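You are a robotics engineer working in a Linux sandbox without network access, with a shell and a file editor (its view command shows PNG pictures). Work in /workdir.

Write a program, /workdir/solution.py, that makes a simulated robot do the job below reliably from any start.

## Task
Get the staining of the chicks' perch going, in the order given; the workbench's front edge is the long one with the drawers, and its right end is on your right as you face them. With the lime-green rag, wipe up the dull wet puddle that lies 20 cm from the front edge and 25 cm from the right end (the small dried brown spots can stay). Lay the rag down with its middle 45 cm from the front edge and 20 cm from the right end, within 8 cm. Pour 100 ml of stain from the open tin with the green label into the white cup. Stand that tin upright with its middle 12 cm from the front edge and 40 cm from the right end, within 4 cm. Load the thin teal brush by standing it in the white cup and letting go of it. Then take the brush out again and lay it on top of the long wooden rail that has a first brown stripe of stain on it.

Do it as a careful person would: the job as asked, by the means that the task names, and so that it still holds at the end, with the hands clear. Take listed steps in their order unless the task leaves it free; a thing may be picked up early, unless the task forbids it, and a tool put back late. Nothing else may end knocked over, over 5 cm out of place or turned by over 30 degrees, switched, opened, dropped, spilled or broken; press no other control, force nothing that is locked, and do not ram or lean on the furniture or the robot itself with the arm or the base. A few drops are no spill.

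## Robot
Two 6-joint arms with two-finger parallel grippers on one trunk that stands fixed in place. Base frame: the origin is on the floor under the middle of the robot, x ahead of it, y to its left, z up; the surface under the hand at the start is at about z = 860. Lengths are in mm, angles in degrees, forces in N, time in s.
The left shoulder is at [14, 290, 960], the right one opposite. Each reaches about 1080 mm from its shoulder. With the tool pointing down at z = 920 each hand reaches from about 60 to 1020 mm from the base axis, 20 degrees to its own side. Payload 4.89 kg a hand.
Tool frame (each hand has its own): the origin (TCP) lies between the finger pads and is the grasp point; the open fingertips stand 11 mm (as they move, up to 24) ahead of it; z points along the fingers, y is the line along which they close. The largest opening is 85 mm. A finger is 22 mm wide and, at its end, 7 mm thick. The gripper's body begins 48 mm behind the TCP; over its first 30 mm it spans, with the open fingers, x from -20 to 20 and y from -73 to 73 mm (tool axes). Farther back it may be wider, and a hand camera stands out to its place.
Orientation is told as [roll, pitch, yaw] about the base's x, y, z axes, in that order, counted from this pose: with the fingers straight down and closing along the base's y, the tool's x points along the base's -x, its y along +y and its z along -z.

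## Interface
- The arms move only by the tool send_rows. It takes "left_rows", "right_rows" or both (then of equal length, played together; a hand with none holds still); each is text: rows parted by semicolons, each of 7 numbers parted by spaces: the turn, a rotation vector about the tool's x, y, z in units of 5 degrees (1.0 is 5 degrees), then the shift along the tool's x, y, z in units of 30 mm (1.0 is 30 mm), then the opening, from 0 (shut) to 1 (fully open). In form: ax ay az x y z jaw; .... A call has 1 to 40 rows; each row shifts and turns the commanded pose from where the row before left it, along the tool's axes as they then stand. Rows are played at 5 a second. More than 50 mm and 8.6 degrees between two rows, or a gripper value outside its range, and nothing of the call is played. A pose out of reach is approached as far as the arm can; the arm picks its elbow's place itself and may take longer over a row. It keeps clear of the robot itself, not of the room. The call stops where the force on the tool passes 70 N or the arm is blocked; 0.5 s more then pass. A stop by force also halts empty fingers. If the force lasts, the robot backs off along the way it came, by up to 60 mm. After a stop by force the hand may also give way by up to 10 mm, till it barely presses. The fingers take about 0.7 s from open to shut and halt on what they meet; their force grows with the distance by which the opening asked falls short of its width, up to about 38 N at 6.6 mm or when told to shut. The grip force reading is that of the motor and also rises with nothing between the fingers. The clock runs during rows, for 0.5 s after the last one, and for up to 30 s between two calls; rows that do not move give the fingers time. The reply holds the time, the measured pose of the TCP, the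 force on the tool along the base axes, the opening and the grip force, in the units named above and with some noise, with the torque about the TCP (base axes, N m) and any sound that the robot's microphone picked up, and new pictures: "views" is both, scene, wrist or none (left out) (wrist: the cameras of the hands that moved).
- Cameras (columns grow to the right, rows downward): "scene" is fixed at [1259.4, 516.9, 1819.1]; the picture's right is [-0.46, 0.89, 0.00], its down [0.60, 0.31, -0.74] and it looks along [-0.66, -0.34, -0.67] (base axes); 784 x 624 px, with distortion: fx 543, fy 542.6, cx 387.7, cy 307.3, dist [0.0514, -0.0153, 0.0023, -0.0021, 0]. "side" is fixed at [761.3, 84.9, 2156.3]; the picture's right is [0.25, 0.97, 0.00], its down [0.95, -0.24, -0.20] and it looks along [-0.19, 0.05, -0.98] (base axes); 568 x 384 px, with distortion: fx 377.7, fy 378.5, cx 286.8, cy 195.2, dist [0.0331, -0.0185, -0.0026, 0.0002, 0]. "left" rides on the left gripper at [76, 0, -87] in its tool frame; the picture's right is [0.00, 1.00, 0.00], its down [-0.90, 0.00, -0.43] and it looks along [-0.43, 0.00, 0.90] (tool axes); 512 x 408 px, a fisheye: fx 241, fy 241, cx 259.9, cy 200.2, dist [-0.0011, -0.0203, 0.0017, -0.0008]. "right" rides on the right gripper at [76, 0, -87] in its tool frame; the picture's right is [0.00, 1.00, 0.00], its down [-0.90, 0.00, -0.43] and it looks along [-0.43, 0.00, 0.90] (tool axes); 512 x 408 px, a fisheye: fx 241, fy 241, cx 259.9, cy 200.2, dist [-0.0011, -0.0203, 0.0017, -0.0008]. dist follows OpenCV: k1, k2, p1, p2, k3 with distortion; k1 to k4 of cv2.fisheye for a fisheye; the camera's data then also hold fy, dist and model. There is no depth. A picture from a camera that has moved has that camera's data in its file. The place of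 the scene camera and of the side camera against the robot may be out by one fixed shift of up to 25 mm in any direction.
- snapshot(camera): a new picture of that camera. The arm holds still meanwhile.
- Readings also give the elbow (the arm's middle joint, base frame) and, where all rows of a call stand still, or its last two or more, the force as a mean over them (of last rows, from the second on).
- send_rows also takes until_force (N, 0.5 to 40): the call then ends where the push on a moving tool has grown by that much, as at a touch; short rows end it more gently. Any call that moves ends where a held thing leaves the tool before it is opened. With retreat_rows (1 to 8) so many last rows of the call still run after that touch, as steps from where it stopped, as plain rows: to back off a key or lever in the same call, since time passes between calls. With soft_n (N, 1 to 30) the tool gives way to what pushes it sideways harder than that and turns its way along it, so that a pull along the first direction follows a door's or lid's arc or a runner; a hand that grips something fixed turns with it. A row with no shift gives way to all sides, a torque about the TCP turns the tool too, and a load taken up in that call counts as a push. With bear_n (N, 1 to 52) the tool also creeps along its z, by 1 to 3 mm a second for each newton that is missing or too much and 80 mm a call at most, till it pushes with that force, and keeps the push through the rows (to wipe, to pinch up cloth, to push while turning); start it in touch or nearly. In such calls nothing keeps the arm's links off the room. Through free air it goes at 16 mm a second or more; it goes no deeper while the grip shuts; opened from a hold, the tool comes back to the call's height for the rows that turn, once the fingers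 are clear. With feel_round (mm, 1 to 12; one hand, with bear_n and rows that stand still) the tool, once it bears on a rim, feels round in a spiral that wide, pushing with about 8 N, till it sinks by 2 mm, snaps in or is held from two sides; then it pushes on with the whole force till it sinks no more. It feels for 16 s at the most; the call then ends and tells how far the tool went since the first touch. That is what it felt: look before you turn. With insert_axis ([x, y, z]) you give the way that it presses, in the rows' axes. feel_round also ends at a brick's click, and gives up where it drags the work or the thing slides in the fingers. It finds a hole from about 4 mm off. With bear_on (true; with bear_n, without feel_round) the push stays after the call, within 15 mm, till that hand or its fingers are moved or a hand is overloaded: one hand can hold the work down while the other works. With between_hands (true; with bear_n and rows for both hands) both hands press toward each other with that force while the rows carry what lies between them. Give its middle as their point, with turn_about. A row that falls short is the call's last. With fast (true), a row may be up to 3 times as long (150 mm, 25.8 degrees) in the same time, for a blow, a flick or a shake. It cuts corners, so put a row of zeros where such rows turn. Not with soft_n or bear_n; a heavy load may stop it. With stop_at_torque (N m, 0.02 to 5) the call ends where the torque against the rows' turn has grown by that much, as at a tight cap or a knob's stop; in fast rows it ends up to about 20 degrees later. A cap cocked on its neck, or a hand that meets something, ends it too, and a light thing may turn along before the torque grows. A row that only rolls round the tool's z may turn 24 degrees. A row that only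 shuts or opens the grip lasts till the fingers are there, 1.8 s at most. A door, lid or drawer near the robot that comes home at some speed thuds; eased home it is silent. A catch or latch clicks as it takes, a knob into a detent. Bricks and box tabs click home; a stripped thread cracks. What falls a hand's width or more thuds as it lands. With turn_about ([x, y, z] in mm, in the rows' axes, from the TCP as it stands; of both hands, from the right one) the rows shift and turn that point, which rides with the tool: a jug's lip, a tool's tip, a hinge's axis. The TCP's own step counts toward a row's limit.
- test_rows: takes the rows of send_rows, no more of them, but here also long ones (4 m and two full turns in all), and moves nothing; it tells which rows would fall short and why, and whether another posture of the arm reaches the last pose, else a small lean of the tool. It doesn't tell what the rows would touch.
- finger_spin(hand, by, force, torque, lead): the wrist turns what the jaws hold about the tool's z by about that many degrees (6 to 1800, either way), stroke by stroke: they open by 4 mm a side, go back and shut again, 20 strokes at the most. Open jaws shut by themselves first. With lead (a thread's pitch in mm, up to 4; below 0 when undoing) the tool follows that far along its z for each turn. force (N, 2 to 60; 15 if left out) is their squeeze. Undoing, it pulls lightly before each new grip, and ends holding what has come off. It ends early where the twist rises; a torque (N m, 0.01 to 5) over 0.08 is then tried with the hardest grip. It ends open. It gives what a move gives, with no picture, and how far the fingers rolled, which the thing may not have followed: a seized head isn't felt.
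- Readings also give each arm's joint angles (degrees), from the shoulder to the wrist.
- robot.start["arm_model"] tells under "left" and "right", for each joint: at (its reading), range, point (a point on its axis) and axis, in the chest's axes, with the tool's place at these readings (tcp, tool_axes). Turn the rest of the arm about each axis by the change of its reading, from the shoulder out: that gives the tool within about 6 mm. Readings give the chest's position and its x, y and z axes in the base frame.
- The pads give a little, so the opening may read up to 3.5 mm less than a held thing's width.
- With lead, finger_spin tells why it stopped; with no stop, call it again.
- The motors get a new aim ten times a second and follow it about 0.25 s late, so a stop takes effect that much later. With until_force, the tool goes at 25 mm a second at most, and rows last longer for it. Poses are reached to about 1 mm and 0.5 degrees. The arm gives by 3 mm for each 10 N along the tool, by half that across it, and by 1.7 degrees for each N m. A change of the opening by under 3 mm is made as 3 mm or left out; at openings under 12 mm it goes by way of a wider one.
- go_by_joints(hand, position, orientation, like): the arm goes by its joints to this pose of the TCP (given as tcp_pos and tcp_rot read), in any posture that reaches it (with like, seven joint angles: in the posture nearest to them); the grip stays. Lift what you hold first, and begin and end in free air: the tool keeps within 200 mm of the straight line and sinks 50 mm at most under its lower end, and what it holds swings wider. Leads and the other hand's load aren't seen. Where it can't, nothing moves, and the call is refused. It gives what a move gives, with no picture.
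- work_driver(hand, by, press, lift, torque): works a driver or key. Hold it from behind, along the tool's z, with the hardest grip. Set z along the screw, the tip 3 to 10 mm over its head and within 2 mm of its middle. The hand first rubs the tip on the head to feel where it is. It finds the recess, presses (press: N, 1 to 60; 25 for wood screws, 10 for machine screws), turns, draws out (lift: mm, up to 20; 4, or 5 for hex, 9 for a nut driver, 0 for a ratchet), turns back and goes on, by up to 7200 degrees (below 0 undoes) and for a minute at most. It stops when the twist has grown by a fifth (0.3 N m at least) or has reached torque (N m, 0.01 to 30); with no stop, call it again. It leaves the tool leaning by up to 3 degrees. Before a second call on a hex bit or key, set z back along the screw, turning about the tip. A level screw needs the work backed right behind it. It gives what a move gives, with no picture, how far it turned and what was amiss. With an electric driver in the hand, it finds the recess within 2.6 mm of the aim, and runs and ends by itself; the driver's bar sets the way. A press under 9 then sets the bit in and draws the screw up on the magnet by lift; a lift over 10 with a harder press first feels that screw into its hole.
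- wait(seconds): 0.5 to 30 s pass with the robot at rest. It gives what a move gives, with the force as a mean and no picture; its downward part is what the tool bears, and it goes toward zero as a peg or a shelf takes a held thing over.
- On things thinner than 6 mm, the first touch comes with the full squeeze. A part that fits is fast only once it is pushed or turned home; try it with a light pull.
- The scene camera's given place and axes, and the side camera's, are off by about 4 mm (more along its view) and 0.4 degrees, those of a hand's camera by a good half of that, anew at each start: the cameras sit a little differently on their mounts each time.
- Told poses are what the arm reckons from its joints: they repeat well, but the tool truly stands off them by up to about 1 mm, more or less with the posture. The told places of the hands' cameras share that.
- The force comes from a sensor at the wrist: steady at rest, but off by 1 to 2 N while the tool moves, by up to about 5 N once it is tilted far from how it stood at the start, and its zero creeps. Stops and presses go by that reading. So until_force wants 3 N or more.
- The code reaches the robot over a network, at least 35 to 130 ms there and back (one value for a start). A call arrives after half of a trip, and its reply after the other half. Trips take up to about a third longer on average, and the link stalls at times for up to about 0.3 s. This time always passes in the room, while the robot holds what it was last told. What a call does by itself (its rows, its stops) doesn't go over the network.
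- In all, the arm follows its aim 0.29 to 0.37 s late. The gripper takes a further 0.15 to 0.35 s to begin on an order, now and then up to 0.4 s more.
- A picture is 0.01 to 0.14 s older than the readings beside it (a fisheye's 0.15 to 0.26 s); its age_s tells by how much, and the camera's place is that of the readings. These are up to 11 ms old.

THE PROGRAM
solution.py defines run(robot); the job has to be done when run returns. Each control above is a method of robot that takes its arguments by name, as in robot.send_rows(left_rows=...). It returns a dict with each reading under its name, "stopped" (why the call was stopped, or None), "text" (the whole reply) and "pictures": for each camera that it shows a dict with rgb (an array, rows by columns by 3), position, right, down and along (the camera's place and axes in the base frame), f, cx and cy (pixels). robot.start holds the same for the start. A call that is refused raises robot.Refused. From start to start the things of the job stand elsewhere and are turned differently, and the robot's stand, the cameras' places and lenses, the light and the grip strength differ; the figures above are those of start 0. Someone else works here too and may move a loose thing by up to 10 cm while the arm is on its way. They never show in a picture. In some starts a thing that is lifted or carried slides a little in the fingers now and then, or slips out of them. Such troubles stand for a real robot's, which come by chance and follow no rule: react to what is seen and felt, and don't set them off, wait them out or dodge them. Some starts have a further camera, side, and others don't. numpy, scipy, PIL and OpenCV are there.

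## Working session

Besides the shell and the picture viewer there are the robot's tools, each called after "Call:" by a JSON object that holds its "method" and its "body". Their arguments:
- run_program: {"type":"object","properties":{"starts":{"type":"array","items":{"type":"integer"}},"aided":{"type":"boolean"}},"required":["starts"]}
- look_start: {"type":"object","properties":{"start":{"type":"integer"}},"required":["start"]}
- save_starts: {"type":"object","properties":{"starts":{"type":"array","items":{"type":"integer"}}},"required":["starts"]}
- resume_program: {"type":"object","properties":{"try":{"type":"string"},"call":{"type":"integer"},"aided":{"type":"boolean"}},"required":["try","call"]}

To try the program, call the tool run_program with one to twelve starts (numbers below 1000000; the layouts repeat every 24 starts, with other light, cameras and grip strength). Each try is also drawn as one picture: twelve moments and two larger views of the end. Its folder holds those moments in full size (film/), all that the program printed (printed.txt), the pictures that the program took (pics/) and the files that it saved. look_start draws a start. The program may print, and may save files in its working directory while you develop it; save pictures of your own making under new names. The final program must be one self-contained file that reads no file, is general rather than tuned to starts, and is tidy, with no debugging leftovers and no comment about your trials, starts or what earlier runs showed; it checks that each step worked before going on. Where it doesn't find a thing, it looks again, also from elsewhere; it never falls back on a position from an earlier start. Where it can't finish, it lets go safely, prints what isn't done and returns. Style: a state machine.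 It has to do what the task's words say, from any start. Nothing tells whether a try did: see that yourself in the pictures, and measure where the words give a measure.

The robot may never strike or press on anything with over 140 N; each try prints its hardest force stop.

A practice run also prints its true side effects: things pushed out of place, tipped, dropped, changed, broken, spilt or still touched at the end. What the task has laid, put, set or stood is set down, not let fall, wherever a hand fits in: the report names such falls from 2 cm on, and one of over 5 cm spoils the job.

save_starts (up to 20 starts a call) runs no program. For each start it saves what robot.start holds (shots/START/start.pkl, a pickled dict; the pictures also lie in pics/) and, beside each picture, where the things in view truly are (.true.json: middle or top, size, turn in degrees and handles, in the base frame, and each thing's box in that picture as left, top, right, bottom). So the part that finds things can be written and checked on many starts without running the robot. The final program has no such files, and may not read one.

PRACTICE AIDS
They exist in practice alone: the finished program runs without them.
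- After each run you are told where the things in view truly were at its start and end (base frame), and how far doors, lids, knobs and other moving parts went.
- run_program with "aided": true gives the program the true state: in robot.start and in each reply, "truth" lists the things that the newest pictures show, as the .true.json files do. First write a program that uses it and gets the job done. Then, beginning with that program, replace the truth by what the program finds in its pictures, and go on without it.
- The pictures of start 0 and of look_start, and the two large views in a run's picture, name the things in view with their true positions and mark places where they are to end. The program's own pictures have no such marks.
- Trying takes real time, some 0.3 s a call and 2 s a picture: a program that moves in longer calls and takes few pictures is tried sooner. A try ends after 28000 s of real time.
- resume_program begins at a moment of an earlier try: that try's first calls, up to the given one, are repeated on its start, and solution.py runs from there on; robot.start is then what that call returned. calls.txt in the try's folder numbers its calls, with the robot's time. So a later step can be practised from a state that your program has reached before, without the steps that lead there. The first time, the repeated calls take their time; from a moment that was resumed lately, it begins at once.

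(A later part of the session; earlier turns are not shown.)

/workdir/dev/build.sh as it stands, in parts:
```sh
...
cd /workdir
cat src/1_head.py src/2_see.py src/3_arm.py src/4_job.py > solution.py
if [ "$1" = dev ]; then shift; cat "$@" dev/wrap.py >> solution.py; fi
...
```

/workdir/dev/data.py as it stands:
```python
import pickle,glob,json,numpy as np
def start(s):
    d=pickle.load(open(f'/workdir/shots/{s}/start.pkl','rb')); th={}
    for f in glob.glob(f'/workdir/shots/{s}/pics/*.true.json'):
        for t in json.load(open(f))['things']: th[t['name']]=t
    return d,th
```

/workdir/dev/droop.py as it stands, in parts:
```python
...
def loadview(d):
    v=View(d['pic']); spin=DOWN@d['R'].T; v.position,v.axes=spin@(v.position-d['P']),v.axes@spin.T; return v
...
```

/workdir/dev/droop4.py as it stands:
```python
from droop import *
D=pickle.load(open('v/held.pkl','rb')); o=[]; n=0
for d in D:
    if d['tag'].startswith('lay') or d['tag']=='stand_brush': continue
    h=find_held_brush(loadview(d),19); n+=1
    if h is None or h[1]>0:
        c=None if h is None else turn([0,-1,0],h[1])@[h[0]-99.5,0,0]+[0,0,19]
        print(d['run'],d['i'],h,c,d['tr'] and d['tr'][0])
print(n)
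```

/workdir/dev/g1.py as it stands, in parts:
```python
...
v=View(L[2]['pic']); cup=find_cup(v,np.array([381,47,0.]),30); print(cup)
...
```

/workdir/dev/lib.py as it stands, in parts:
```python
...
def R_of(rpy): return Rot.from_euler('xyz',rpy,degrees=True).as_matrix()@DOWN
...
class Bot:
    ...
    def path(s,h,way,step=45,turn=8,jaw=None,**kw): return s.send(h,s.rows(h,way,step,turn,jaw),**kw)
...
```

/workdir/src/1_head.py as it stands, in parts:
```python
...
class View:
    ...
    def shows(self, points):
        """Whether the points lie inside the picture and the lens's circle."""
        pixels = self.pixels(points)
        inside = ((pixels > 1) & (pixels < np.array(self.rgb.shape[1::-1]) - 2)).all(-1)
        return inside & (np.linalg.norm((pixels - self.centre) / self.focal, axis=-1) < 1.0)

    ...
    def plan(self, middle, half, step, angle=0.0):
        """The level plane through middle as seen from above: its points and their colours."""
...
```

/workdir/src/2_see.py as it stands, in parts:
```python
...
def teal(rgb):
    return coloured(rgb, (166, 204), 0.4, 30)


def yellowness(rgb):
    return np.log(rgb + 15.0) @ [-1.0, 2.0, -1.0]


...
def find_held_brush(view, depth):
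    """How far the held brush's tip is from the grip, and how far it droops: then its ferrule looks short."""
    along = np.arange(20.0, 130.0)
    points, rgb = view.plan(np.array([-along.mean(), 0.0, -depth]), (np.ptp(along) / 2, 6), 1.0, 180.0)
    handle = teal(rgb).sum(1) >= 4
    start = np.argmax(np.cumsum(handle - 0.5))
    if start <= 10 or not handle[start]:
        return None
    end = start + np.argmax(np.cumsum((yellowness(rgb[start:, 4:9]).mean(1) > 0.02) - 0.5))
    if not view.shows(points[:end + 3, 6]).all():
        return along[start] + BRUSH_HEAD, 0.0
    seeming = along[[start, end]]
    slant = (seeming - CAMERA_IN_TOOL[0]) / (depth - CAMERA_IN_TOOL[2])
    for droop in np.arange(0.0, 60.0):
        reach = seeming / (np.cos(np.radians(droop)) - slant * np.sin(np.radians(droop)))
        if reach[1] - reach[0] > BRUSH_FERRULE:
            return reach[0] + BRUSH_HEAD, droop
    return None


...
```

```bash
cd /workdir && python dev/show.py 017_start106:9,10,11,12,13,14,15,16; python - <<'E'
import sys; sys.path.insert(0,'dev')
from droop import *
L=pickle.load(open('runs/017_start106/log.pkl','rb')); T=[]
for i in (9,11):
    l=L[i]; d=dict(pic=l['pic'],P=np.array(l['rd']['left_tcp_pos']),R=R_of(l['rd']['left_tcp_rot'])); v=loadview(d)
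    along = np.arange(20.0, 130.0); points, rgb = v.plan(np.array([-along.mean(), 0.0, -19]), (np.ptp(along) / 2, 6), 1.0, 180.0)
    print(l['tag'],''.join('%x'%n for n in teal(rgb).sum(1))); print(''.join('+' if y>.02 else '-' for y in yellowness(rgb[:,4:9]).mean(1)))
E
```

```text
stand_brush/check/check_brush_hold/look_at_load 88999999888888888788888888888888777777776666663000000000000000000000000000000000000000000000000000000000000000
++++++++++++++++++++++++++++++++++++++++++++++++++++++++++++++++++--------------------------------++----------
stand_brush/check/check_brush_hold/look_at_load 88888888888888887777777777777777777777777777765000000000000000000000000000000000000000000000000000000000000000
++++++++++++++++++++++++++++++++++++++++++++++++++++++++++++++++++---------++++++++++++++++++++++++++---------
```

View /workdir/v/m1.png

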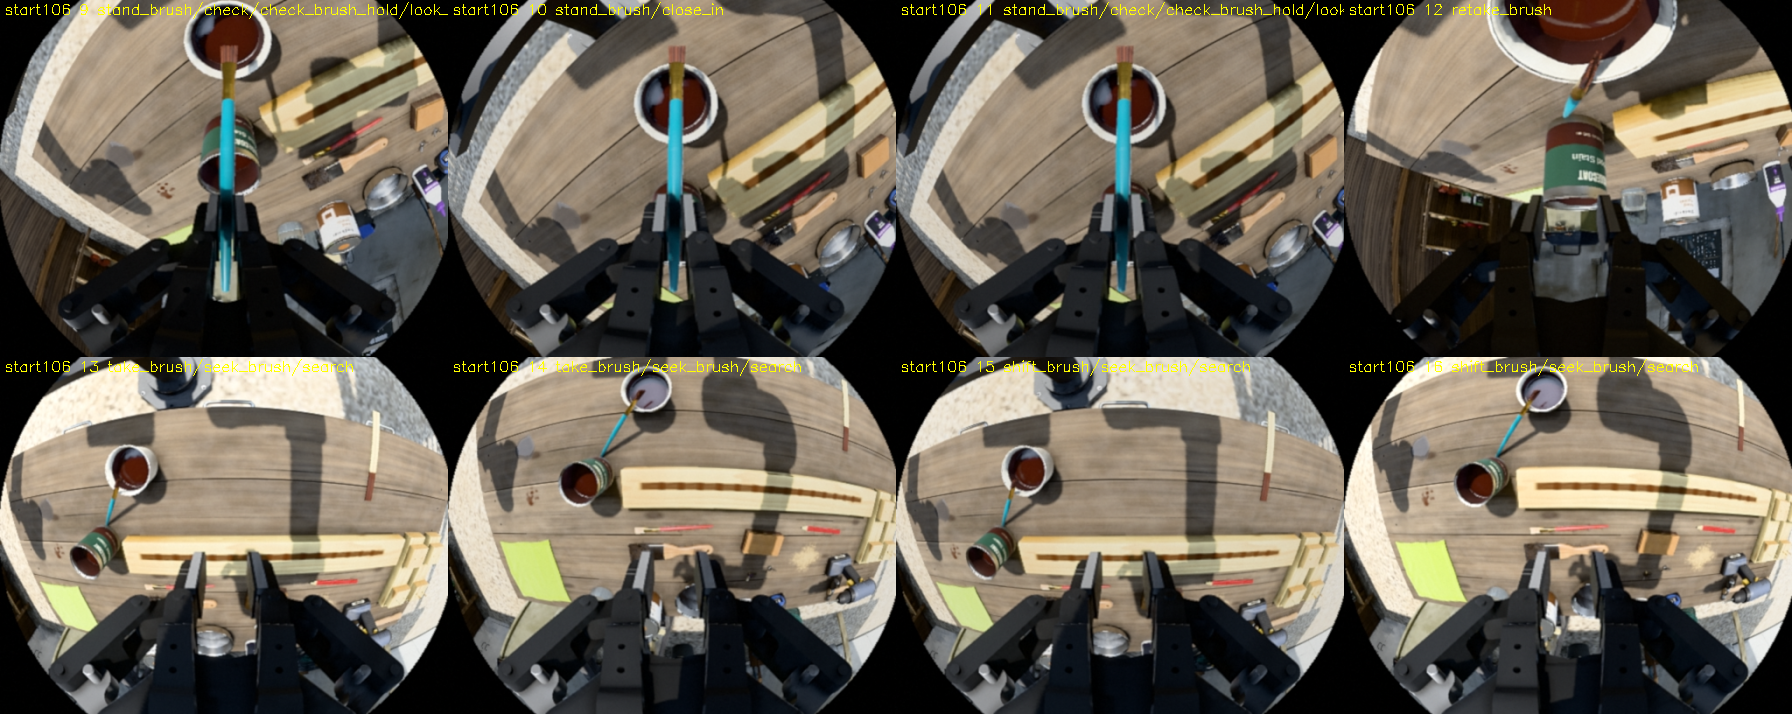

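```bash
cd /workdir && python - <<'E'
p='src/2_see.py'; s=open(p).read()
a='''    end = start + np.argmax(np.cumsum((yellowness(rgb[start:, 4:9]).mean(1) > 0.02) - 0.5))
    if not view.shows(points[:end + 3, 6]).all():
'''
b='''    bristles = maximum_filter(yellowness(rgb[:, 4:9]).mean(1), 3) < 0.02
    end = start + 2 + np.argmax(np.r_[bristles[start + 4:], True])
    if not view.shows(points[:end + 4, 6]).all():
'''
assert a in s; open(p,'w').write(s.replace(a,b))
E
python dev/droop.py >/dev/null; python dev/droop4.py | sed 's/np.float64//g'
```

```text
013_start103 46 None None None
016_start110 17 ((159.4192979297121), (26.0)) [53.86  0.   45.27] [51.97  0.68 46.62]
016_start110 18 ((159.1465784148279), (24.0)) [54.49  0.   43.26] [52.27  0.22 44.8 ]
016_start110 19 ((158.6692800256514), (18.0)) [56.27  0.   37.28] [54.12  0.82 39.29]
016_start110 20 ((158.6692800256514), (18.0)) [56.27  0.   37.28] [54.12  0.82 39.29]
017_start104 9 ((146.26130706684395), (27.0)) [41.66  0.   40.23] [42.32  0.78 44.51]
017_start104 10 ((149.30546460775878), (29.0)) [43.56  0.   43.15] [42.1   0.78 44.45]
017_start104 11 ((149.30546460775878), (29.0)) [43.56  0.   43.15] [42.1   0.78 44.45]
017_start106 9 ((142.05474906444942), (40.0)) [32.6   0.   46.35] [31.72  0.33 52.25]
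017_start106 10 ((144.82273216610912), (41.0)) [34.21  0.   48.73] [31.6   0.4  52.94]
017_start106 11 ((144.82273216610912), (41.0)) [34.21  0.   48.73] [31.6   0.4  52.94]
017_start110 9 ((151.7382984321133), (13.0)) [50.9   0.   30.75] [49.18 -0.9  34.24]
017_start110 10 ((151.7382984321133), (13.0)) [50.9   0.   30.75] [49.92 -0.99 34.11]
017_start110 11 ((151.7382984321133), (13.0)) [50.9   0.   30.75] [49.92 -0.99 34.11]
153
```

```bash
cd /workdir && cat dev/build.sh && dev/build.sh && wc solution.py && awk 'length>120' solution.py | head && python -m pyflakes solution.py; cat solution.py | sed -n 1,420p
```

```text
#!/bin/sh
# build.sh [dev]: solution.py from src, with the logging wrapper for "dev"
cd /workdir
cat src/1_head.py src/2_see.py src/3_arm.py src/4_job.py > solution.py
if [ "$1" = dev ]; then shift; cat "$@" dev/wrap.py >> solution.py; fi
python -c "import solution" && python -m pyflakes solution.py 2>/dev/null; rm -rf __pycache__
 1130  5976 51293 solution.py
"""Get the staining of the perch going: wipe, lay the rag, pour, stand the tin, load the brush, lay it.

The right hand works the rag and the tin, the left hand watches the pour and works the brush.
Everything is found in the pictures of the two hand cameras. Lengths are in mm and angles in
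degrees, in the robot's base frame unless a name says otherwise.
"""
from collections import Counter
from dataclasses import dataclass

import cv2
import numpy as np
from scipy.ndimage import gaussian_filter1d, maximum_filter
from scipy.optimize import brentq
from scipy.spatial.transform import Rotation, Slerp

# The task: places are (from the front edge, from the right end).
PUDDLE_PLACE = (200.0, 250.0)
RAG_PLACE = (450.0, 200.0)
TIN_PLACE = (120.0, 400.0)
POUR_ML = 100.0

# The things.
BENCH_Z = 860.0
BENCH_SIZE = (770.0, 1600.0)
TIN_HEIGHT, TIN_RIM, TIN_WALL, TIN_BORE, TIN_DEPTH = 116.0, 44.8, 42.0, 41.5, 114.0
TIN_TOP = BENCH_Z + TIN_HEIGHT
CUP_TOP, CUP_RIM, CUP_BORE, CUP_TAPER = BENCH_Z + 72.0, 49.1, 46.0, 0.11
TIN_EDGES = (TIN_BORE - 1.0, TIN_RIM + 0.4)  # the radii between which a rim looks bright
CUP_EDGES = (CUP_BORE - 1.5, CUP_RIM + 0.2)
BRUSH_HEAD, BRUSH_FERRULE, BRUSH_HANDLE, BRUSH_RADIUS = 64.0, 40.5, 135.0, 5.0
RAIL_TOP, RAIL_WIDTH = BENCH_Z + 38.0, 89.0

# The robot.
UP = np.array([0.0, 0.0, 1.0])
DOWN = np.diag([-1.0, 1.0, -1.0])
CAMERA_IN_TOOL = np.array([76.0, 0.0, -87.0])
FINGERTIP = 24.0
SHOULDER_Z, ARM_LENGTH = 960.0, 790.0
WRIST_HEIGHT, WRIST_LENGTH, WRIST_OFFSET = 242.0, 100.0, 130.0
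TRAVEL_Z, PARK_Z = BENCH_Z + 190.0, BENCH_Z + 300.0


class Trouble(Exception):
    """A step did not work."""


# ---------------------------------------------------------------- geometry

def unit(v):
    return np.asarray(v, float) / np.linalg.norm(v)


def heading(angle):
    """Level unit vector(s) at this angle from the base's x."""
    a = np.radians(angle)
    return np.stack([np.cos(a), np.sin(a), np.zeros_like(a)], -1)


def bearing(v):
    return float(np.degrees(np.arctan2(v[1], v[0])))


def at_height(point, z):
    return np.array([point[0], point[1], z], float)


def apart(a, b):
    """Distance as seen from above."""
    return float(np.hypot(a[0] - b[0], a[1] - b[1]))


def turn(axis, angle):
    return Rotation.from_rotvec(unit(axis) * np.radians(angle)).as_matrix()


def tool_axes(z, x):
    """The tool's orientation with its fingers along z and its camera on the side of x."""
    z = unit(z)
    x = unit(x - z * np.dot(x, z))
    return np.column_stack([x, np.cross(z, x), z])


def camera_pose(position, axes=DOWN):
    """The tool's pose that puts its camera at this position."""
    return np.asarray(position, float) - axes @ CAMERA_IN_TOOL, axes


@dataclass
class Bench:
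    """The bench top, by its front right corner and the bearing of its right end."""
    corner: np.ndarray
    angle: float

    def point(self, place, z=BENCH_Z):
        return at_height(self.corner + place[0] * heading(self.angle) + place[1] * heading(self.angle + 90), z)

    def holds(self, points, margin=0.0):
        offset = points - self.corner
        back, left = offset @ heading(self.angle), offset @ heading(self.angle + 90)
        return ((back > -margin) & (back < BENCH_SIZE[0] + margin)
                & (left > -margin) & (left < BENCH_SIZE[1] + margin))


class View:
    """A picture of a hand's fisheye camera."""

    def __init__(self, picture):
        self.rgb = np.asarray(picture["rgb"], np.float32)
        self.position = np.array(picture["position"], float)
        self.axes = np.array([picture["right"], picture["down"], picture["along"]], float)
        self.focal = np.array([picture["f"], picture.get("fy", picture["f"])])
        self.centre = np.array([picture["cx"], picture["cy"]])
        self.lens = np.r_[np.array(picture["dist"], float)[3::-1], 1.0]

    def pixels(self, points):
        local = (points - self.position) @ self.axes.T
        side = np.hypot(local[..., 0], local[..., 1]) + 1e-9
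        angle = np.arctan2(side, local[..., 2])
        scale = angle * np.polyval(self.lens, angle ** 2) / side
        return local[..., :2] * scale[..., None] * self.focal + self.centre

    def shows(self, points):
        """Whether the points lie inside the picture and the lens's circle."""
        pixels = self.pixels(points)
        inside = ((pixels > 1) & (pixels < np.array(self.rgb.shape[1::-1]) - 2)).all(-1)
        return inside & (np.linalg.norm((pixels - self.centre) / self.focal, axis=-1) < 1.0)

    def colours(self, points):
        pixels = self.pixels(points).astype(np.float32).reshape(len(points), -1, 2)
        found = cv2.remap(self.rgb, pixels[..., 0], pixels[..., 1], cv2.INTER_LINEAR)
        return found.reshape(points.shape)

    def plan(self, middle, half, step, angle=0.0):
        """The level plane through middle as seen from above: its points and their colours."""
        half = np.broadcast_to(half, 2)
        first, second = (np.arange(-h, h + step / 2, step) for h in half)
        points = (middle + first[:, None, None] * heading(angle) + second[None, :, None] * heading(angle + 90))
        return points, self.colours(points)


# ---------------------------------------------------------------- finding things

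def coloured(rgb, hues, saturation, value):
    hue, sat, val = cv2.split(cv2.cvtColor(rgb, cv2.COLOR_RGB2HSV))
    return (hue > hues[0]) & (hue < hues[1]) & (sat > saturation) & (val > value)


def blobs(mask, least):
    """The mask's connected parts of at least so many pixels, the largest first."""
    count, labels, stats, _ = cv2.connectedComponentsWithStats(mask.astype(np.uint8))
    order = sorted(range(1, count), key=lambda k: -stats[k, cv2.CC_STAT_AREA])
    return [labels == k for k in order if stats[k, cv2.CC_STAT_AREA] >= least]


def peaks(profile, least):
    return np.flatnonzero((profile > least) & (profile >= maximum_filter(profile, 9)))


def line_strength(view, middle, half, angle):
    """How well a straight border of two colours runs along the second axis, for each place on the first."""
    points, rgb = view.plan(middle, half, 2.0, angle)
    shade = np.log(cv2.medianBlur(rgb.astype(np.uint8), 11) + 15.0)
    change = gaussian_filter1d(shade, 2.0, axis=0, order=1) * 5.0
    contrast = np.abs(change.mean(-1)) + 2 * np.abs(change[..., 0] - change[..., 2])
    seen = cv2.erode(view.shows(points).astype(np.uint8), np.ones((17, 1), np.uint8))
    return points[:, points.shape[1] // 2], np.percentile(contrast * seen, 30, axis=1)


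def find_bench(view):
    """The right end is the outermost long border beside the camera, the front edge the innermost one before it."""
    below = at_height(view.position, BENCH_Z)
    ends = []
    for angle in np.arange(-12.0, 12.1, 0.5):
        places, strength = line_strength(view, below + [210, -60, 0], (300, 130), angle + 90)
        ends += [(places[k], angle, strength[k]) for k in peaks(strength, 0.22)[:1]]
    if not ends:
        return None
    outermost = min(place[1] for place, _, _ in ends)
    end, angle, _ = max((e for e in ends if e[0][1] < outermost + 15), key=lambda e: e[2])
    back, left = heading(angle), heading(angle + 90)
    places, strength = line_strength(view, end - 200 * back + 200 * left, (220, 190), angle)
    fronts = peaks(strength, 0.22)
    if not len(fronts):
        return None
    return Bench(places[fronts[-1]] - 200 * left, float(angle))


def find_rag(view, bench):
    """The middle of what is lime green on the bench."""
    points, rgb = view.plan(bench.point((385, 500), BENCH_Z + 8), (440, 560), 4.0, bench.angle)
    lime = coloured(rgb, (54, 100), 0.35, 35) & view.shows(points)
    parts = blobs(cv2.morphologyEx(lime.astype(np.uint8), cv2.MORPH_OPEN, np.ones((3, 3), np.uint8)), 120)
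    return points[parts[0]].mean(0) if parts else None


def wet_points(view, middle):
    """The points round middle, one for each 4 square mm, that mirror the sky: bluer than wood is in sun or shade."""
    points, rgb = view.plan(middle, 100, 2.0)
    shade = np.log(cv2.GaussianBlur(rgb, (0, 0), 1.0) + 25.0)
    blueness, light = shade[..., 2] - shade[..., 0], shade[..., 0]
    distance = np.linalg.norm(points - middle, axis=-1)
    dry = (distance > 60) & view.shows(points)
    wood = np.polyval(np.polyfit(light[dry], blueness[dry], 1), np.clip(light, *np.percentile(light[dry], [2, 98])))
    wet = (blueness > wood + 0.17) & (distance < 75) & view.shows(points)
    return points[cv2.morphologyEx(wet.astype(np.uint8), cv2.MORPH_OPEN, np.ones((2, 2), np.uint8)) > 0]


def ring_scores(view, middle, half, step, edges):
    """For each centre round middle: how well the picture shows a bright ring between the two radii."""
    reach = edges[1] + 2 * step + 1
    points, rgb = view.plan(middle, half + reach, step)
    light = cv2.GaussianBlur(np.log(rgb.min(-1) + 25.0), (0, 0), max(0.7, 0.7 / step))
    slope = np.array(np.gradient(light, step)) * view.shows(points)
    slope /= np.hypot(*slope) + 0.04
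    size = int(reach / step)
    offsets = np.mgrid[-size:size + 1, -size:size + 1] * step
    distance = np.hypot(*offsets) + 1e-9
    score = 0.0
    for radius, sign in zip(edges, (1, -1)):
        band = np.exp(-0.5 * ((distance - radius) / (0.6 * max(step, 1.0))) ** 2)
        kernels = sign * offsets / distance * band / band.sum()
        score = score + sum(cv2.filter2D(s, -1, k) for s, k in zip(slope, kernels))
    inner = np.s_[size:-size, size:-size]
    return points[inner], score[inner]


def stained_share(view, centre):
    """How much of the mouth with this centre, as far as it shows, has the colour of the stain."""
    points, rgb = view.plan(centre, 38, 2.0)
    mouth = rgb[(np.linalg.norm(points - centre, axis=-1) < 38) & view.shows(points)]
    return np.sum((mouth[:, 1] < 0.7 * mouth[:, 0]) | (mouth.max(-1) < 40)) / max(len(mouth), 1)


def find_rim(view, near, half, edges, accept):
    """The centre of the best fitting rim round near that holds stain and that accept agrees to."""
    points, score = ring_scores(view, near, half, 2.0, edges)
    tops = np.argwhere((score >= maximum_filter(score, 11)) & (score > 0.3))
    for index in sorted(map(tuple, tops), key=lambda k: -score[k])[:6]:
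        fine_points, fine = ring_scores(view, points[index], 4, 0.5, edges)
        centre = fine_points.reshape(-1, 3)[fine.argmax()]
        if fine.max() > 0.42 and stained_share(view, centre) > 0.12 and accept(centre):
            return centre
    return None


def rim_near(view, centre, edges, tolerance):
    """The centre of a rim that may be partly hidden, if it is where it is expected."""
    points, score = ring_scores(view, centre, 20, 1.0, edges)
    best = points.reshape(-1, 3)[score.argmax()]
    return best if score.max() > 0.2 and apart(best, centre) < tolerance else None


def tin_wall(view, centre, depths):
    """The colours of the wall under this rim on the camera's side, by bearing and depth."""
    facing = bearing(view.position - centre) + np.arange(-40, 41, 4.0)
    return view.colours(centre + TIN_WALL * heading(facing)[:, None] - depths[:, None] * UP)


def has_green_label(view, centre):
    return coloured(tin_wall(view, centre, np.arange(25, 65, 2.0)), (105, 178), 0.2, 15).mean() > 0.25


def label_depth(view, centre):
    """How far under this rim the upright tin's green label begins."""
    depths = np.arange(-5.0, 65.0, 0.5)
    shade = np.log(tin_wall(view, centre, depths) + 8.0)
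    green = gaussian_filter1d(np.mean(shade[..., 1] - shade[..., 0], axis=0), 3, order=1, mode="nearest")
    whole = np.percentile(shade[..., 1] - shade[..., 0], 60, axis=0) > 0.1
    edge = green * np.roll(whole, -12)
    return float(depths[edge.argmax()]) if edge.max() > 0.015 else None


def find_tin(view, near, half):
    """The centre of the tin's rim; the label must show unless the camera looks steeply down on it."""
    def accept(centre):
        return apart(view.position, centre) < 110 or has_green_label(view, centre)
    return find_rim(view, at_height(near, TIN_TOP), half, TIN_EDGES, accept)


def find_cup(view, near, half):
    """The centre of the cup's rim, told from other rims by the white band inside it."""
    def accept(centre):
        far = bearing(centre - view.position) + np.arange(-80, 81, 5.0)
        band = view.colours(cup_wall(centre, far, np.array([CUP_TOP - 7.0])))[:, 0]
        white = (band.min(-1) > 0.7 * band.max(-1)) & (band.min(-1) > 45)
        return white.mean() > 0.6 and not has_green_label(view, centre)
    return find_rim(view, at_height(near, CUP_TOP), half, CUP_EDGES, accept)


def cup_bore(z):
    return CUP_BORE - CUP_TAPER * (CUP_TOP - z)


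def cup_wall(centre, bearings, heights):
    """Points on the cup's inner wall, by bearing and height."""
    heights = np.broadcast_to(heights, (len(bearings), np.shape(heights)[-1]))[..., None]
    return at_height(centre, 0) + heading(bearings)[:, None] * cup_bore(heights) + heights * UP


def find_level(view, cup):
    """The height of the stain in the cup, from where it mirrors the white band of the far wall."""
    far = bearing(cup - view.position) + np.arange(-56, 57, 4.0)
    heights = np.arange(CUP_TOP - 28, CUP_TOP - 6, 0.25)
    wall = view.colours(cup_wall(cup, far, heights))[..., 2]
    band_foot = heights[gaussian_filter1d(np.log(wall + 20), 4, order=1, mode="nearest").argmax(1)][:, None]
    white = wall[:, -8:].mean(1, keepdims=True)
    levels = np.arange(BENCH_Z + 15, CUP_TOP - 12, 0.1)
    score = 0.0
    for edge, weight in ((band_foot, -1.0), (np.full_like(band_foot, CUP_TOP), 0.6)):
        mirrored = cup_wall(cup, far, edge) + 2 * (levels - edge)[..., None] * UP
        slope = gaussian_filter1d(view.colours(mirrored)[..., 2], 8, order=1, mode="nearest") * 20 / (white + 20)
        score = score + np.mean(np.clip(weight * slope, -0.2, 0.2) * (levels < band_foot - 2), axis=0)
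    level = float(levels[score.argmax()])
    return level if score.max() > max(0.03, 1.4 * score[np.abs(levels - level) > 3].max()) else None


def teal(rgb):
    return coloured(rgb, (166, 204), 0.4, 30)


def yellowness(rgb):
    return np.log(rgb + 15.0) @ [-1.0, 2.0, -1.0]


def brassiness(view, end, way):
    """How much yellower than its two sides the strip beyond this end of a handle is."""
    yellow = yellowness(view.plan(end + 20 * way, (14, 18), 1.0, bearing(way))[1]).mean(0)
    return yellow[15:22].mean() - max(yellow[:5].mean(), yellow[-5:].mean())


def find_lying_brush(view, bench):
    """Where the teal handle meets the ferrule, and the way to the bristles. A handle that looks too long lies high."""
    points, rgb = view.plan(at_height(view.position, BENCH_Z + BRUSH_RADIUS), 450, 1.5)
    mask = teal(rgb) & view.shows(points) & bench.holds(points, 40)
    for part in blobs(cv2.morphologyEx(mask.astype(np.uint8), cv2.MORPH_CLOSE, np.ones((5, 5), np.uint8)), 120):
        spots = points[part]
        middle = spots.mean(0)
        way = np.linalg.svd(spots - middle, full_matrices=False)[2][0]
        along, across = (spots - middle) @ way, (spots - middle) @ np.cross(UP, way)
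        scale = np.ptp(along) / BRUSH_HANDLE
        if not 0.6 < scale < 1.7 or across.std() > 6:
            continue
        ends = [(middle + way * along.max(), way), (middle + way * along.min(), -way)]
        thickness = np.array([np.mean(along > along.max() - 40), np.mean(along < along.min() + 40)])
        ferrule, way = ends[np.argmax(1.5 * thickness + [brassiness(view, *end) for end in ends])]
        return view.position + (ferrule - view.position) / (scale if scale > 1.07 else 1.0), way
    return None


def find_held_brush(view, depth):
    """How far the held brush's tip is from the grip, and how far it droops: then its ferrule looks short."""
    along = np.arange(20.0, 130.0)
    points, rgb = view.plan(np.array([-along.mean(), 0.0, -depth]), (np.ptp(along) / 2, 6), 1.0, 180.0)
    handle = teal(rgb).sum(1) >= 4
    start = np.argmax(np.cumsum(handle - 0.5))
    if start <= 10 or not handle[start]:
        return None
    bristles = maximum_filter(yellowness(rgb[:, 4:9]).mean(1), 3) < 0.02
    end = start + 2 + np.argmax(np.r_[bristles[start + 4:], True])
    if not view.shows(points[:end + 4, 6]).all():
        return along[start] + BRUSH_HEAD, 0.0
    seeming = along[[start, end]]
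    slant = (seeming - CAMERA_IN_TOOL[0]) / (depth - CAMERA_IN_TOOL[2])
    for droop in np.arange(0.0, 60.0):
        reach = seeming / (np.cos(np.radians(droop)) - slant * np.sin(np.radians(droop)))
        if reach[1] - reach[0] > BRUSH_FERRULE:
            return reach[0] + BRUSH_HEAD, droop
    return None


def handle_fit(view, tips, ways):
    """For brushes with these tips and ways toward the handle: how well the picture's teal fits each."""
    depth = cv2.distanceTransform(teal(view.rgb).astype(np.uint8), cv2.DIST_L2, 5)
    along = BRUSH_HEAD + np.arange(5.0, BRUSH_HANDLE - 25, 4.0)
    pixels = view.pixels(tips[:, None] + along[:, None] * ways[:, None]).astype(np.float32)
    return np.sqrt(cv2.remap(depth, pixels[..., 0], pixels[..., 1], cv2.INTER_LINEAR)).mean(1)


def find_standing_brush(view, cup):
    """The tip and the way to the handle of a brush that stands in the cup and leans on its rim."""
    leans, skews = (grid.ravel() for grid in np.meshgrid(np.arange(0.0, 360.0, 1.0), np.arange(-60.0, 61.0, 3.0)))
    tips = at_height(cup, BENCH_Z + 6.5) - 35 * heading(leans + skews)
    ways = at_height(cup, CUP_TOP + 7.3) + CUP_BORE * heading(leans) - tips
    ways /= np.linalg.norm(ways, axis=1, keepdims=True)
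    fit = handle_fit(view, tips, ways)
    return (tips[fit.argmax()], ways[fit.argmax()]) if fit.max() > 1.2 else None


def find_rail(view, near, half, length, angles):
    """The middle and the direction of a pale band of this length and the rail's width, with a brown stripe."""
    best, step = (0.27, None), 3.0
    inside, outside = RAIL_WIDTH / 2 - 9, RAIL_WIDTH / 2 + 15
    valid = np.s_[:, round(outside / step):-round(outside / step)]

    def beside(image, offset):
        return np.roll(image, -round(offset / step), axis=1)

    for angle in angles:
        points, rgb = view.plan(at_height(near, RAIL_TOP), np.add(half, (length / 2, outside)), step, angle)
        red, green, blue = cv2.split(np.log(rgb + 15.0))
        pale, seen = cv2.blur(4 * green - 2 * red - blue, (3, 1)), view.shows(points)
        sides = [np.clip(beside(pale, s * inside) - beside(pale, s * outside), -0.4, 0.4) * beside(seen, s * outside)
                 for s in (-1, 1)]
        stripe = np.clip(red - green - (beside(red - green, -27) + beside(red - green, 27)) / 2, 0, 0.2)
        score = cv2.blur(np.minimum(*sides) + 0.5 * stripe, (3, int(length / step)), borderType=cv2.BORDER_CONSTANT)
        if score[valid].max() > best[0]:
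            best = score[valid].max(), (points[valid].reshape(-1, 3)[score[valid].argmax()], heading(angle))
    return best[1]


# ---------------------------------------------------------------- moving an arm

class Arm:
    """One arm with its newest readings. A pose is a pair: the TCP's position and the tool's axes."""

    def __init__(self, robot, side, travel_z):
        self.robot, self.side, self.travel_z = robot, side, travel_z
        self.sign = 1 if side == "left" else -1
        self.base = at_height(robot.start["arm_model"][side]["point"][0], 0)
        self.jaw = 1.0
python3.13: No module named pyflakes
```

```bash
cd /workdir && sed -n 420,800p solution.py
```

```text
        self.jaw = 1.0
        self.note(robot.start)

    def note(self, reply):
        self.position = np.array(reply[f"{self.side}_tcp_pos"], float)
        self.axes = Rotation.from_euler("xyz", reply[f"{self.side}_tcp_rot"], degrees=True).as_matrix() @ DOWN
        self.gap = reply[f"{self.side}_finger_gap"]
        return reply

    def look(self):
        return View(self.robot.snapshot(camera=self.side)["pictures"][self.side])

    def look_at_load(self):
        """A picture that is placed as if the hand pointed straight down with its TCP at the origin."""
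        view, spin = self.look(), DOWN @ self.axes.T
        view.position, view.axes = spin @ (view.position - self.position), view.axes @ spin.T
        return view

    def wait(self, seconds):
        self.note(self.robot.wait(seconds=seconds))

    def still(self, count):
        return [np.r_[np.zeros(6), self.jaw]] * count

    def rows(self, poses, step, swing):
        """Rows through the poses, eased in and out, of at most step mm and swing degrees each."""
        places = np.array([self.position] + [place for place, _ in poses])
        turns = Rotation.from_matrix([self.axes] + [axes for _, axes in poses])
        lengths = np.maximum(np.linalg.norm(np.diff(places, axis=0), axis=1) / step,
                             np.degrees((turns[:-1].inv() * turns[1:]).magnitude()) / swing)
        knots = np.r_[0.0, np.cumsum(lengths + 1e-6)]
        ramp = np.arange(1, np.ceil(knots[-1]) + 3)
        pace = np.minimum(np.minimum(ramp, ramp[::-1]), 3)
        times = np.r_[0.0, np.cumsum(pace) / pace.sum()] * knots[-1]
        places = np.column_stack([np.interp(times, knots, column) for column in places.T])
        turns = Slerp(knots, turns)(times)
        spins = (turns[:-1].inv() * turns[1:]).as_rotvec(degrees=True)
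        shifts = turns[:-1].inv().apply(np.diff(places, axis=0))
        return [np.r_[spin / 5, shift / 30, self.jaw] for spin, shift in zip(spins, shifts)]

    def play(self, rows, **options):
        """Sends the rows; tells why they were stopped, if they were."""
        for first in range(0, len(rows), 40):
            text = ";".join(" ".join(f"{number:.4f}" for number in row) for row in rows[first:first + 40])
            reply = self.note(self.robot.send_rows(**{f"{self.side}_rows": text}, **options))
            if reply["stopped"]:
                return reply["stopped"]
        return None

    def go(self, *poses, step=45.0, swing=8.0):
        """Moves through the poses and comes to rest at the last."""
        stopped = self.play(self.rows(poses, step, swing) + self.still(2))
        miss = np.linalg.norm(self.position - poses[-1][0])
        if stopped or miss > 15:
            raise Trouble(stopped or f"the {self.side} hand ended {miss:.0f} mm short of its aim")

    def rise(self, z, step=30.0):
        if self.position[2] < z - 2:
            self.go((self.within_reach(at_height(self.position, z)), self.axes), step=step)

    def twist(self, position, axes):
        """How far the wrist's last joint is turned from its middle in this pose."""
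        offset = position - self.base
        lean = np.degrees(np.arcsin(min(1.0, WRIST_OFFSET / apart(position, self.base))))
        return (bearing(axes[:, 1]) - 90 - bearing(offset) - self.sign * lean + 180) % 360 - 180

    def upright(self, position, twist):
        """The pose with the fingers straight down and the wrist's last joint turned so far."""
        return position, turn(UP, twist - self.twist(position, DOWN)) @ DOWN

    def travel(self, position, axes=DOWN, height=None, step=45.0):
        """Goes up, over and down to the pose, turning the wrist the way it can; makes a small step directly."""
        if apart(self.position, position) < 20 and Rotation.from_matrix(self.axes.T @ axes).magnitude() < 0.3:
            return self.go((position, axes), step=step)
        height = height or self.travel_z
        self.rise(height)
        above = self.within_reach(at_height(position, max(height, position[2])))
        way = [(above, axes), (position, axes)]
        start, end = self.twist(self.position, self.axes), self.twist(position, axes)
        if abs(end - start) > 120:
            way.insert(0, self.upright((self.position + above) / 2, (start + end) / 2))
        return self.go(*way, step=step)

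    def within_reach(self, position):
        """The position, drawn in toward the arm's base as far as the upright hand can't reach it."""
        stretch = np.sqrt(ARM_LENGTH ** 2 - (position[2] + WRIST_HEIGHT - SHOULDER_Z) ** 2) + WRIST_LENGTH
        excess = max(0.0, apart(position, self.base) - np.hypot(stretch, WRIST_OFFSET))
        return position - excess * heading(bearing(position - self.base))

    def touch(self, depth, force):
        """Lowers the hand till it or its load touches; tells whether it did."""
        rows = self.rows([(self.position - depth * UP, self.axes)], 3.0, 8.0)
        return self.play(rows, until_force=force) is not None

    def grip(self, jaw):
        self.jaw = jaw
        self.play(self.still(1))

    def holds(self):
        return self.jaw == 0.0 and self.gap > 1.5

    def park(self):
        self.travel(at_height(self.base + [290, 0, 0], PARK_Z))


# ---------------------------------------------------------------- poses for the work

TIN_WAY = heading(60.0)  # from the tin's middle to where its wall is pinched; it pours the other way
TIN_AXES = tool_axes(-UP, np.cross(TIN_WAY, UP))
TIN_BITE = 8.0  # from the rim down to the TCP
TIN_CARRY = CUP_TOP + 28 + TIN_HEIGHT  # the rim's height on the way
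CARRY_TILT, LIP_BACK = 20.0, 16.0
BRUSH_HOLD = 140.0  # from the brush's tip to where it is gripped
BRUSH_CARRY = CUP_TOP + 190  # the TCP's height at which even a hanging brush clears the cup
BASE_ROOM, CUP_ROOM = 230.0, 108.0  # nearer to the arm's base or the cup an upright hand can't get down
GULP = 12.0  # ml: the least that runs over the tin's lip at a time


def tin_pose(place, rim_z, bite=TIN_BITE):
    """The pose that holds the tin upright at this place with its rim at this height."""
    return at_height(place, rim_z - bite) + TIN_WALL * TIN_WAY, TIN_AXES


def pour_pose(cup, tilt, bite):
    """The pose that holds the tilted tin's lip over the cup and its wall clear of the cup and the rail."""
    angle = np.radians(tilt)
    over_rim = (CUP_RIM - LIP_BACK) / np.tan(angle) + 13 / np.sin(angle)
    lip = at_height(cup, max(CUP_TOP + over_rim, RAIL_TOP + 12 + TIN_HEIGHT * np.cos(angle))) + LIP_BACK * TIN_WAY
    axes = turn(np.cross(TIN_WAY, UP), tilt) @ TIN_AXES
    return lip - axes @ [0.0, 2 * TIN_WALL, -bite], axes


def tin_capacity(tilt):
    """How many ml the tin can hold at this tilt."""
    across = np.linspace(-TIN_BORE, TIN_BORE, 201)
    depth = np.maximum(0.0, TIN_DEPTH - (across + TIN_BORE) * np.tan(np.radians(tilt)))
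    return np.sum(2 * np.sqrt(TIN_BORE ** 2 - across ** 2) * depth) * (across[1] - across[0]) / 1000


def next_tilt(tilt, dose):
    """The tilt at which the tin holds so many ml less than at this one."""
    keep = tin_capacity(tilt) - dose
    if keep < tin_capacity(85.0):
        raise Trouble("the tin is empty")
    return brentq(lambda angle: tin_capacity(angle) - keep, tilt, 85.0)


def watch_pose(cup):
    """The left hand's pose beside the cup from which its camera sees the stain's level."""
    out = heading(143.0)
    axes = tool_axes(turn(np.cross(UP, out), 20) @ -UP, np.cross(UP, out))
    return camera_pose(at_height(cup, BENCH_Z + 189) + 132 * out, axes)


def brush_pose(tip, way, slope, tip_in_tool):
    """The pose that holds the brush with its tip here, pointing this level way and so many degrees down."""
    axes = turn(np.cross(UP, way), slope) @ tool_axes(-UP, way)
    return tip - axes @ tip_in_tool, axes


def leaning_axes(way):
    """The tool's orientation with the wrist leaning this level way and the camera on the upper side."""
    return turn(np.cross(UP, way), 25) @ tool_axes(-UP, -way)


def backed_off(pose, distance):
    position, axes = pose
    return position - distance * axes[:, 2], axes


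# ---------------------------------------------------------------- the job

WIPE, LAY_RAG, POUR, STAND_TIN, LOAD, LAY_BRUSH = STEPS = (
    "wipe up the puddle", "lay the rag down", "pour the stain", "stand the tin", "load the brush",
    "lay the brush on the rail")
TRIES = 6
SURVEY_PLACES = np.array([(376.0, -420.0, 1213.0), (420.0, -340.0, 1280.0), (460.0, -520.0, 1300.0)])
CORNER_LOOKOUTS = ((140, 190, 350), (150, 280, 350), (130, 130, 300), (120, 240, 400), (170, 220, 280))
LOOKOUTS = ((150, 0, 350), (300, -130, 400), (60, 130, 400), (380, 60, 330), (100, -150, 280))
WIPE_LANES = ((-48, 10), (48, 10), (40, 30), (-40, 30), (-48, -10), (48, -10), (40, -30), (-40, -30), (-55, 0), (0, 0))


class Job:
    """A state machine: each state is a method that does one thing, checks it and returns the next state."""

    def __init__(self, robot):
        self.robot = robot
        self.left, self.right = Arm(robot, "left", BRUSH_CARRY), Arm(robot, "right", TRAVEL_Z)
        self.state, self.done, self.failures = "survey", set(), Counter()
        self.bench = self.puddle = self.tin = self.cup = self.rail = self.obstacle = None
        self.first_level = self.first_label = None
        self.bite, self.steepest = TIN_BITE, CARRY_TILT
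        self.tip_in_tool, self.droop = np.array([BRUSH_HOLD, 0.0, 0.0]), 0.0
        self.watching = self.brush_at_cup = False
        self.rest = {}

    def work(self):
        while self.state != "end":
            try:
                self.state = getattr(self, self.state)()
            except (Trouble, self.robot.Refused) as trouble:
                print(f"{self.state}: {trouble}")
                self.failures[self.state] += 1
                self.attempt(self.back_off)
                self.state = self.resume() if self.failures[self.state] < TRIES else "end"
        for arm in (self.right, self.left):
            self.attempt(self.put_down, arm)
        for arm in (self.right, self.left):
            self.attempt(arm.park)
        missing = [step for step in STEPS if step not in self.done]
        print("Not done: " + ", ".join(missing) if missing else "The job is done.")

    def resume(self):
        """The state that goes on from what is done and what the hands hold."""
        if self.puddle is None:
            return "survey"
        if LAY_RAG not in self.done:
            if not self.right.holds():
                return "take_rag"
            return "lay_rag" if WIPE in self.done else "wipe"
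        if POUR not in self.done and not self.watching:
            return "watch_cup"
        if STAND_TIN not in self.done:
            if not self.right.holds():
                return "take_tin"
            return "stand_tin" if POUR in self.done else "pour"
        if self.rail is None:
            return "seek_rail"
        if LAY_BRUSH not in self.done:
            if not self.left.holds():
                return "retake_brush" if self.brush_at_cup else "take_brush"
            return "lay_brush" if LOAD in self.done else "stand_brush"
        return "review"

    # ---- helpers of the states

    def attempt(self, action, *arguments):
        try:
            action(*arguments)
        except (Trouble, self.robot.Refused) as trouble:
            print(f"{action.__name__}: {trouble}")

    def back_off(self):
        self.right.rise(TRAVEL_Z, step=15)
        if not self.watching:
            self.left.rise(BRUSH_CARRY, step=15)

    def put_down(self, arm, height=BRUSH_CARRY):
        """Sets what the hand holds on its resting place and lets go."""
        if arm.holds():
            position, axes = self.rest[arm]
            arm.travel(position + 25 * UP, axes, height=height, step=15)
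            arm.touch(28, 4)
            arm.grip(0.4)

    def search(self, arm, name, find):
        """Looks over the arm's side of the bench from one place after another till the thing is found."""
        for back, left, height in np.roll(LOOKOUTS, -(self.failures[self.state] // 2), axis=0):
            place = self.bench.point((back, left + (800 if arm is self.left else 280)), BENCH_Z + height)
            arm.travel(arm.within_reach(place))
            found = find(arm.look())
            if found is not None:
                return found
        raise Trouble(f"the {name} is not to be seen")

    @staticmethod
    def close_in(arm, name, place, pose_for, find, tolerance):
        """Goes to the pose for the thing's place and follows the thing till it is seen where it was expected."""
        for _ in range(5):
            arm.travel(*pose_for(place))
            seen = find(arm.look(), place)
            if seen is None:
                raise Trouble(f"the {name} is not where it was")
            if np.linalg.norm(np.subtract(seen, place)[..., :2]) < tolerance:
                return seen
            place = seen
        raise Trouble(f"the {name} does not stay in one place")

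    @staticmethod
    def check_hold(arm, name):
        if not arm.holds():
            raise Trouble(f"the {name} is not between the fingers")

    # ---- the puddle and the rag

    def survey(self):
        """Finds the bench's front right corner roughly."""
        self.left.park()
        for place in np.roll(SURVEY_PLACES, -sum(self.failures.values()), axis=0):
            self.right.travel(place)
            self.bench = find_bench(self.right.look())
            if self.bench is not None:
                return "measure_bench"
        raise Trouble("the bench's corner is not to be seen")

    def measure_bench(self):
        """Looks at the corner from over the top, where nothing under the top shows, till two looks agree."""
        seen = []
        for back, left, height in CORNER_LOOKOUTS:
            self.right.travel(self.bench.point((back, left), BENCH_Z + height))
            bench = find_bench(self.right.look())
            if bench is None:
                continue
            for other in seen:
                if all(apart(bench.point(place), other.point(place)) < 14 for place in ((0, 0), TIN_PLACE)):
                    self.bench = Bench((bench.corner + other.corner) / 2, (bench.angle + other.angle) / 2)
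                    self.puddle = self.bench.point(PUDDLE_PLACE)
                    self.sees_wet()
                    return "take_rag"
            seen.append(bench)
        raise Trouble("the looks at the bench's corner do not agree")

    def sees_wet(self):
        """Whether more than a few drops lie at the puddle's place; if so, the wiping is aimed at them."""
        middle = self.bench.point(PUDDLE_PLACE)
        self.right.travel(*camera_pose(middle + [70, 0, 280], turn([0, 1, 0], 15) @ DOWN))
        wet = wet_points(self.right.look(), middle)
        if len(wet) > 30:
            self.puddle = wet.mean(0)
        return len(wet) > 30

    def over_rag(self, rag):
        return self.right.within_reach(at_height(rag, TRAVEL_Z + 15) - [74, 0, 0]), DOWN

    def take_rag(self):
        arm = self.right
        arm.jaw = 1.0
        rag = self.search(arm, "rag", lambda view: find_rag(view, self.bench))
        rag = self.close_in(arm, "rag", rag, self.over_rag, lambda view, _: find_rag(view, self.bench), 30)
        arm.jaw = 0.7
        arm.go((arm.within_reach(at_height(rag, BENCH_Z + 70)), DOWN))
        arm.touch(60, 5)
        seen = find_rag(arm.look(), self.bench)
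        if seen is None or apart(seen, rag) > 60:
            raise Trouble("the rag has moved")
        open_rows, arm.jaw = arm.still(3), 0.0
        arm.play(open_rows + arm.still(7), bear_n=8)
        self.rest[arm] = arm.position + 10 * UP, DOWN
        arm.rise(BENCH_Z + 60, step=15)
        self.check_hold(arm, "rag")
        return self.resume()

    def lower_rag(self, place):
        arm = self.right
        arm.travel(at_height(place, BENCH_Z + 60), height=BENCH_Z + 230, step=30)
        arm.touch(45, 5)
        self.check_hold(arm, "rag")

    def wipe(self):
        arm = self.right
        self.lower_rag(self.puddle)
        way = [(at_height(self.puddle + [x, y, 0], arm.position[2]), DOWN) for x, y in WIPE_LANES]
        stopped = arm.play(arm.rows(way, 18, 8), bear_n=6)
        if stopped:
            raise Trouble(stopped)
        self.check_hold(arm, "rag")
        self.done.add(WIPE)
        return "lay_rag"

    def lay_rag(self):
        self.lower_rag(self.bench.point(RAG_PLACE))
        self.right.grip(0.7)
        self.right.rise(TRAVEL_Z + 30)
        return "check_rag"

    def check_rag(self):
        self.right.jaw = 1.0
        if self.sees_wet():
            self.done.discard(WIPE)
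            raise Trouble("some of the puddle is left")
        goal = self.bench.point(RAG_PLACE)
        self.right.travel(*self.over_rag(goal))
        rag = find_rag(self.right.look(), self.bench)
        if rag is None or apart(rag, goal) > 55:
            raise Trouble("the rag does not lie at its place")
        self.done.add(LAY_RAG)
        return self.resume()

    # ---- the tin and the cup

    def seek_cup(self):
```

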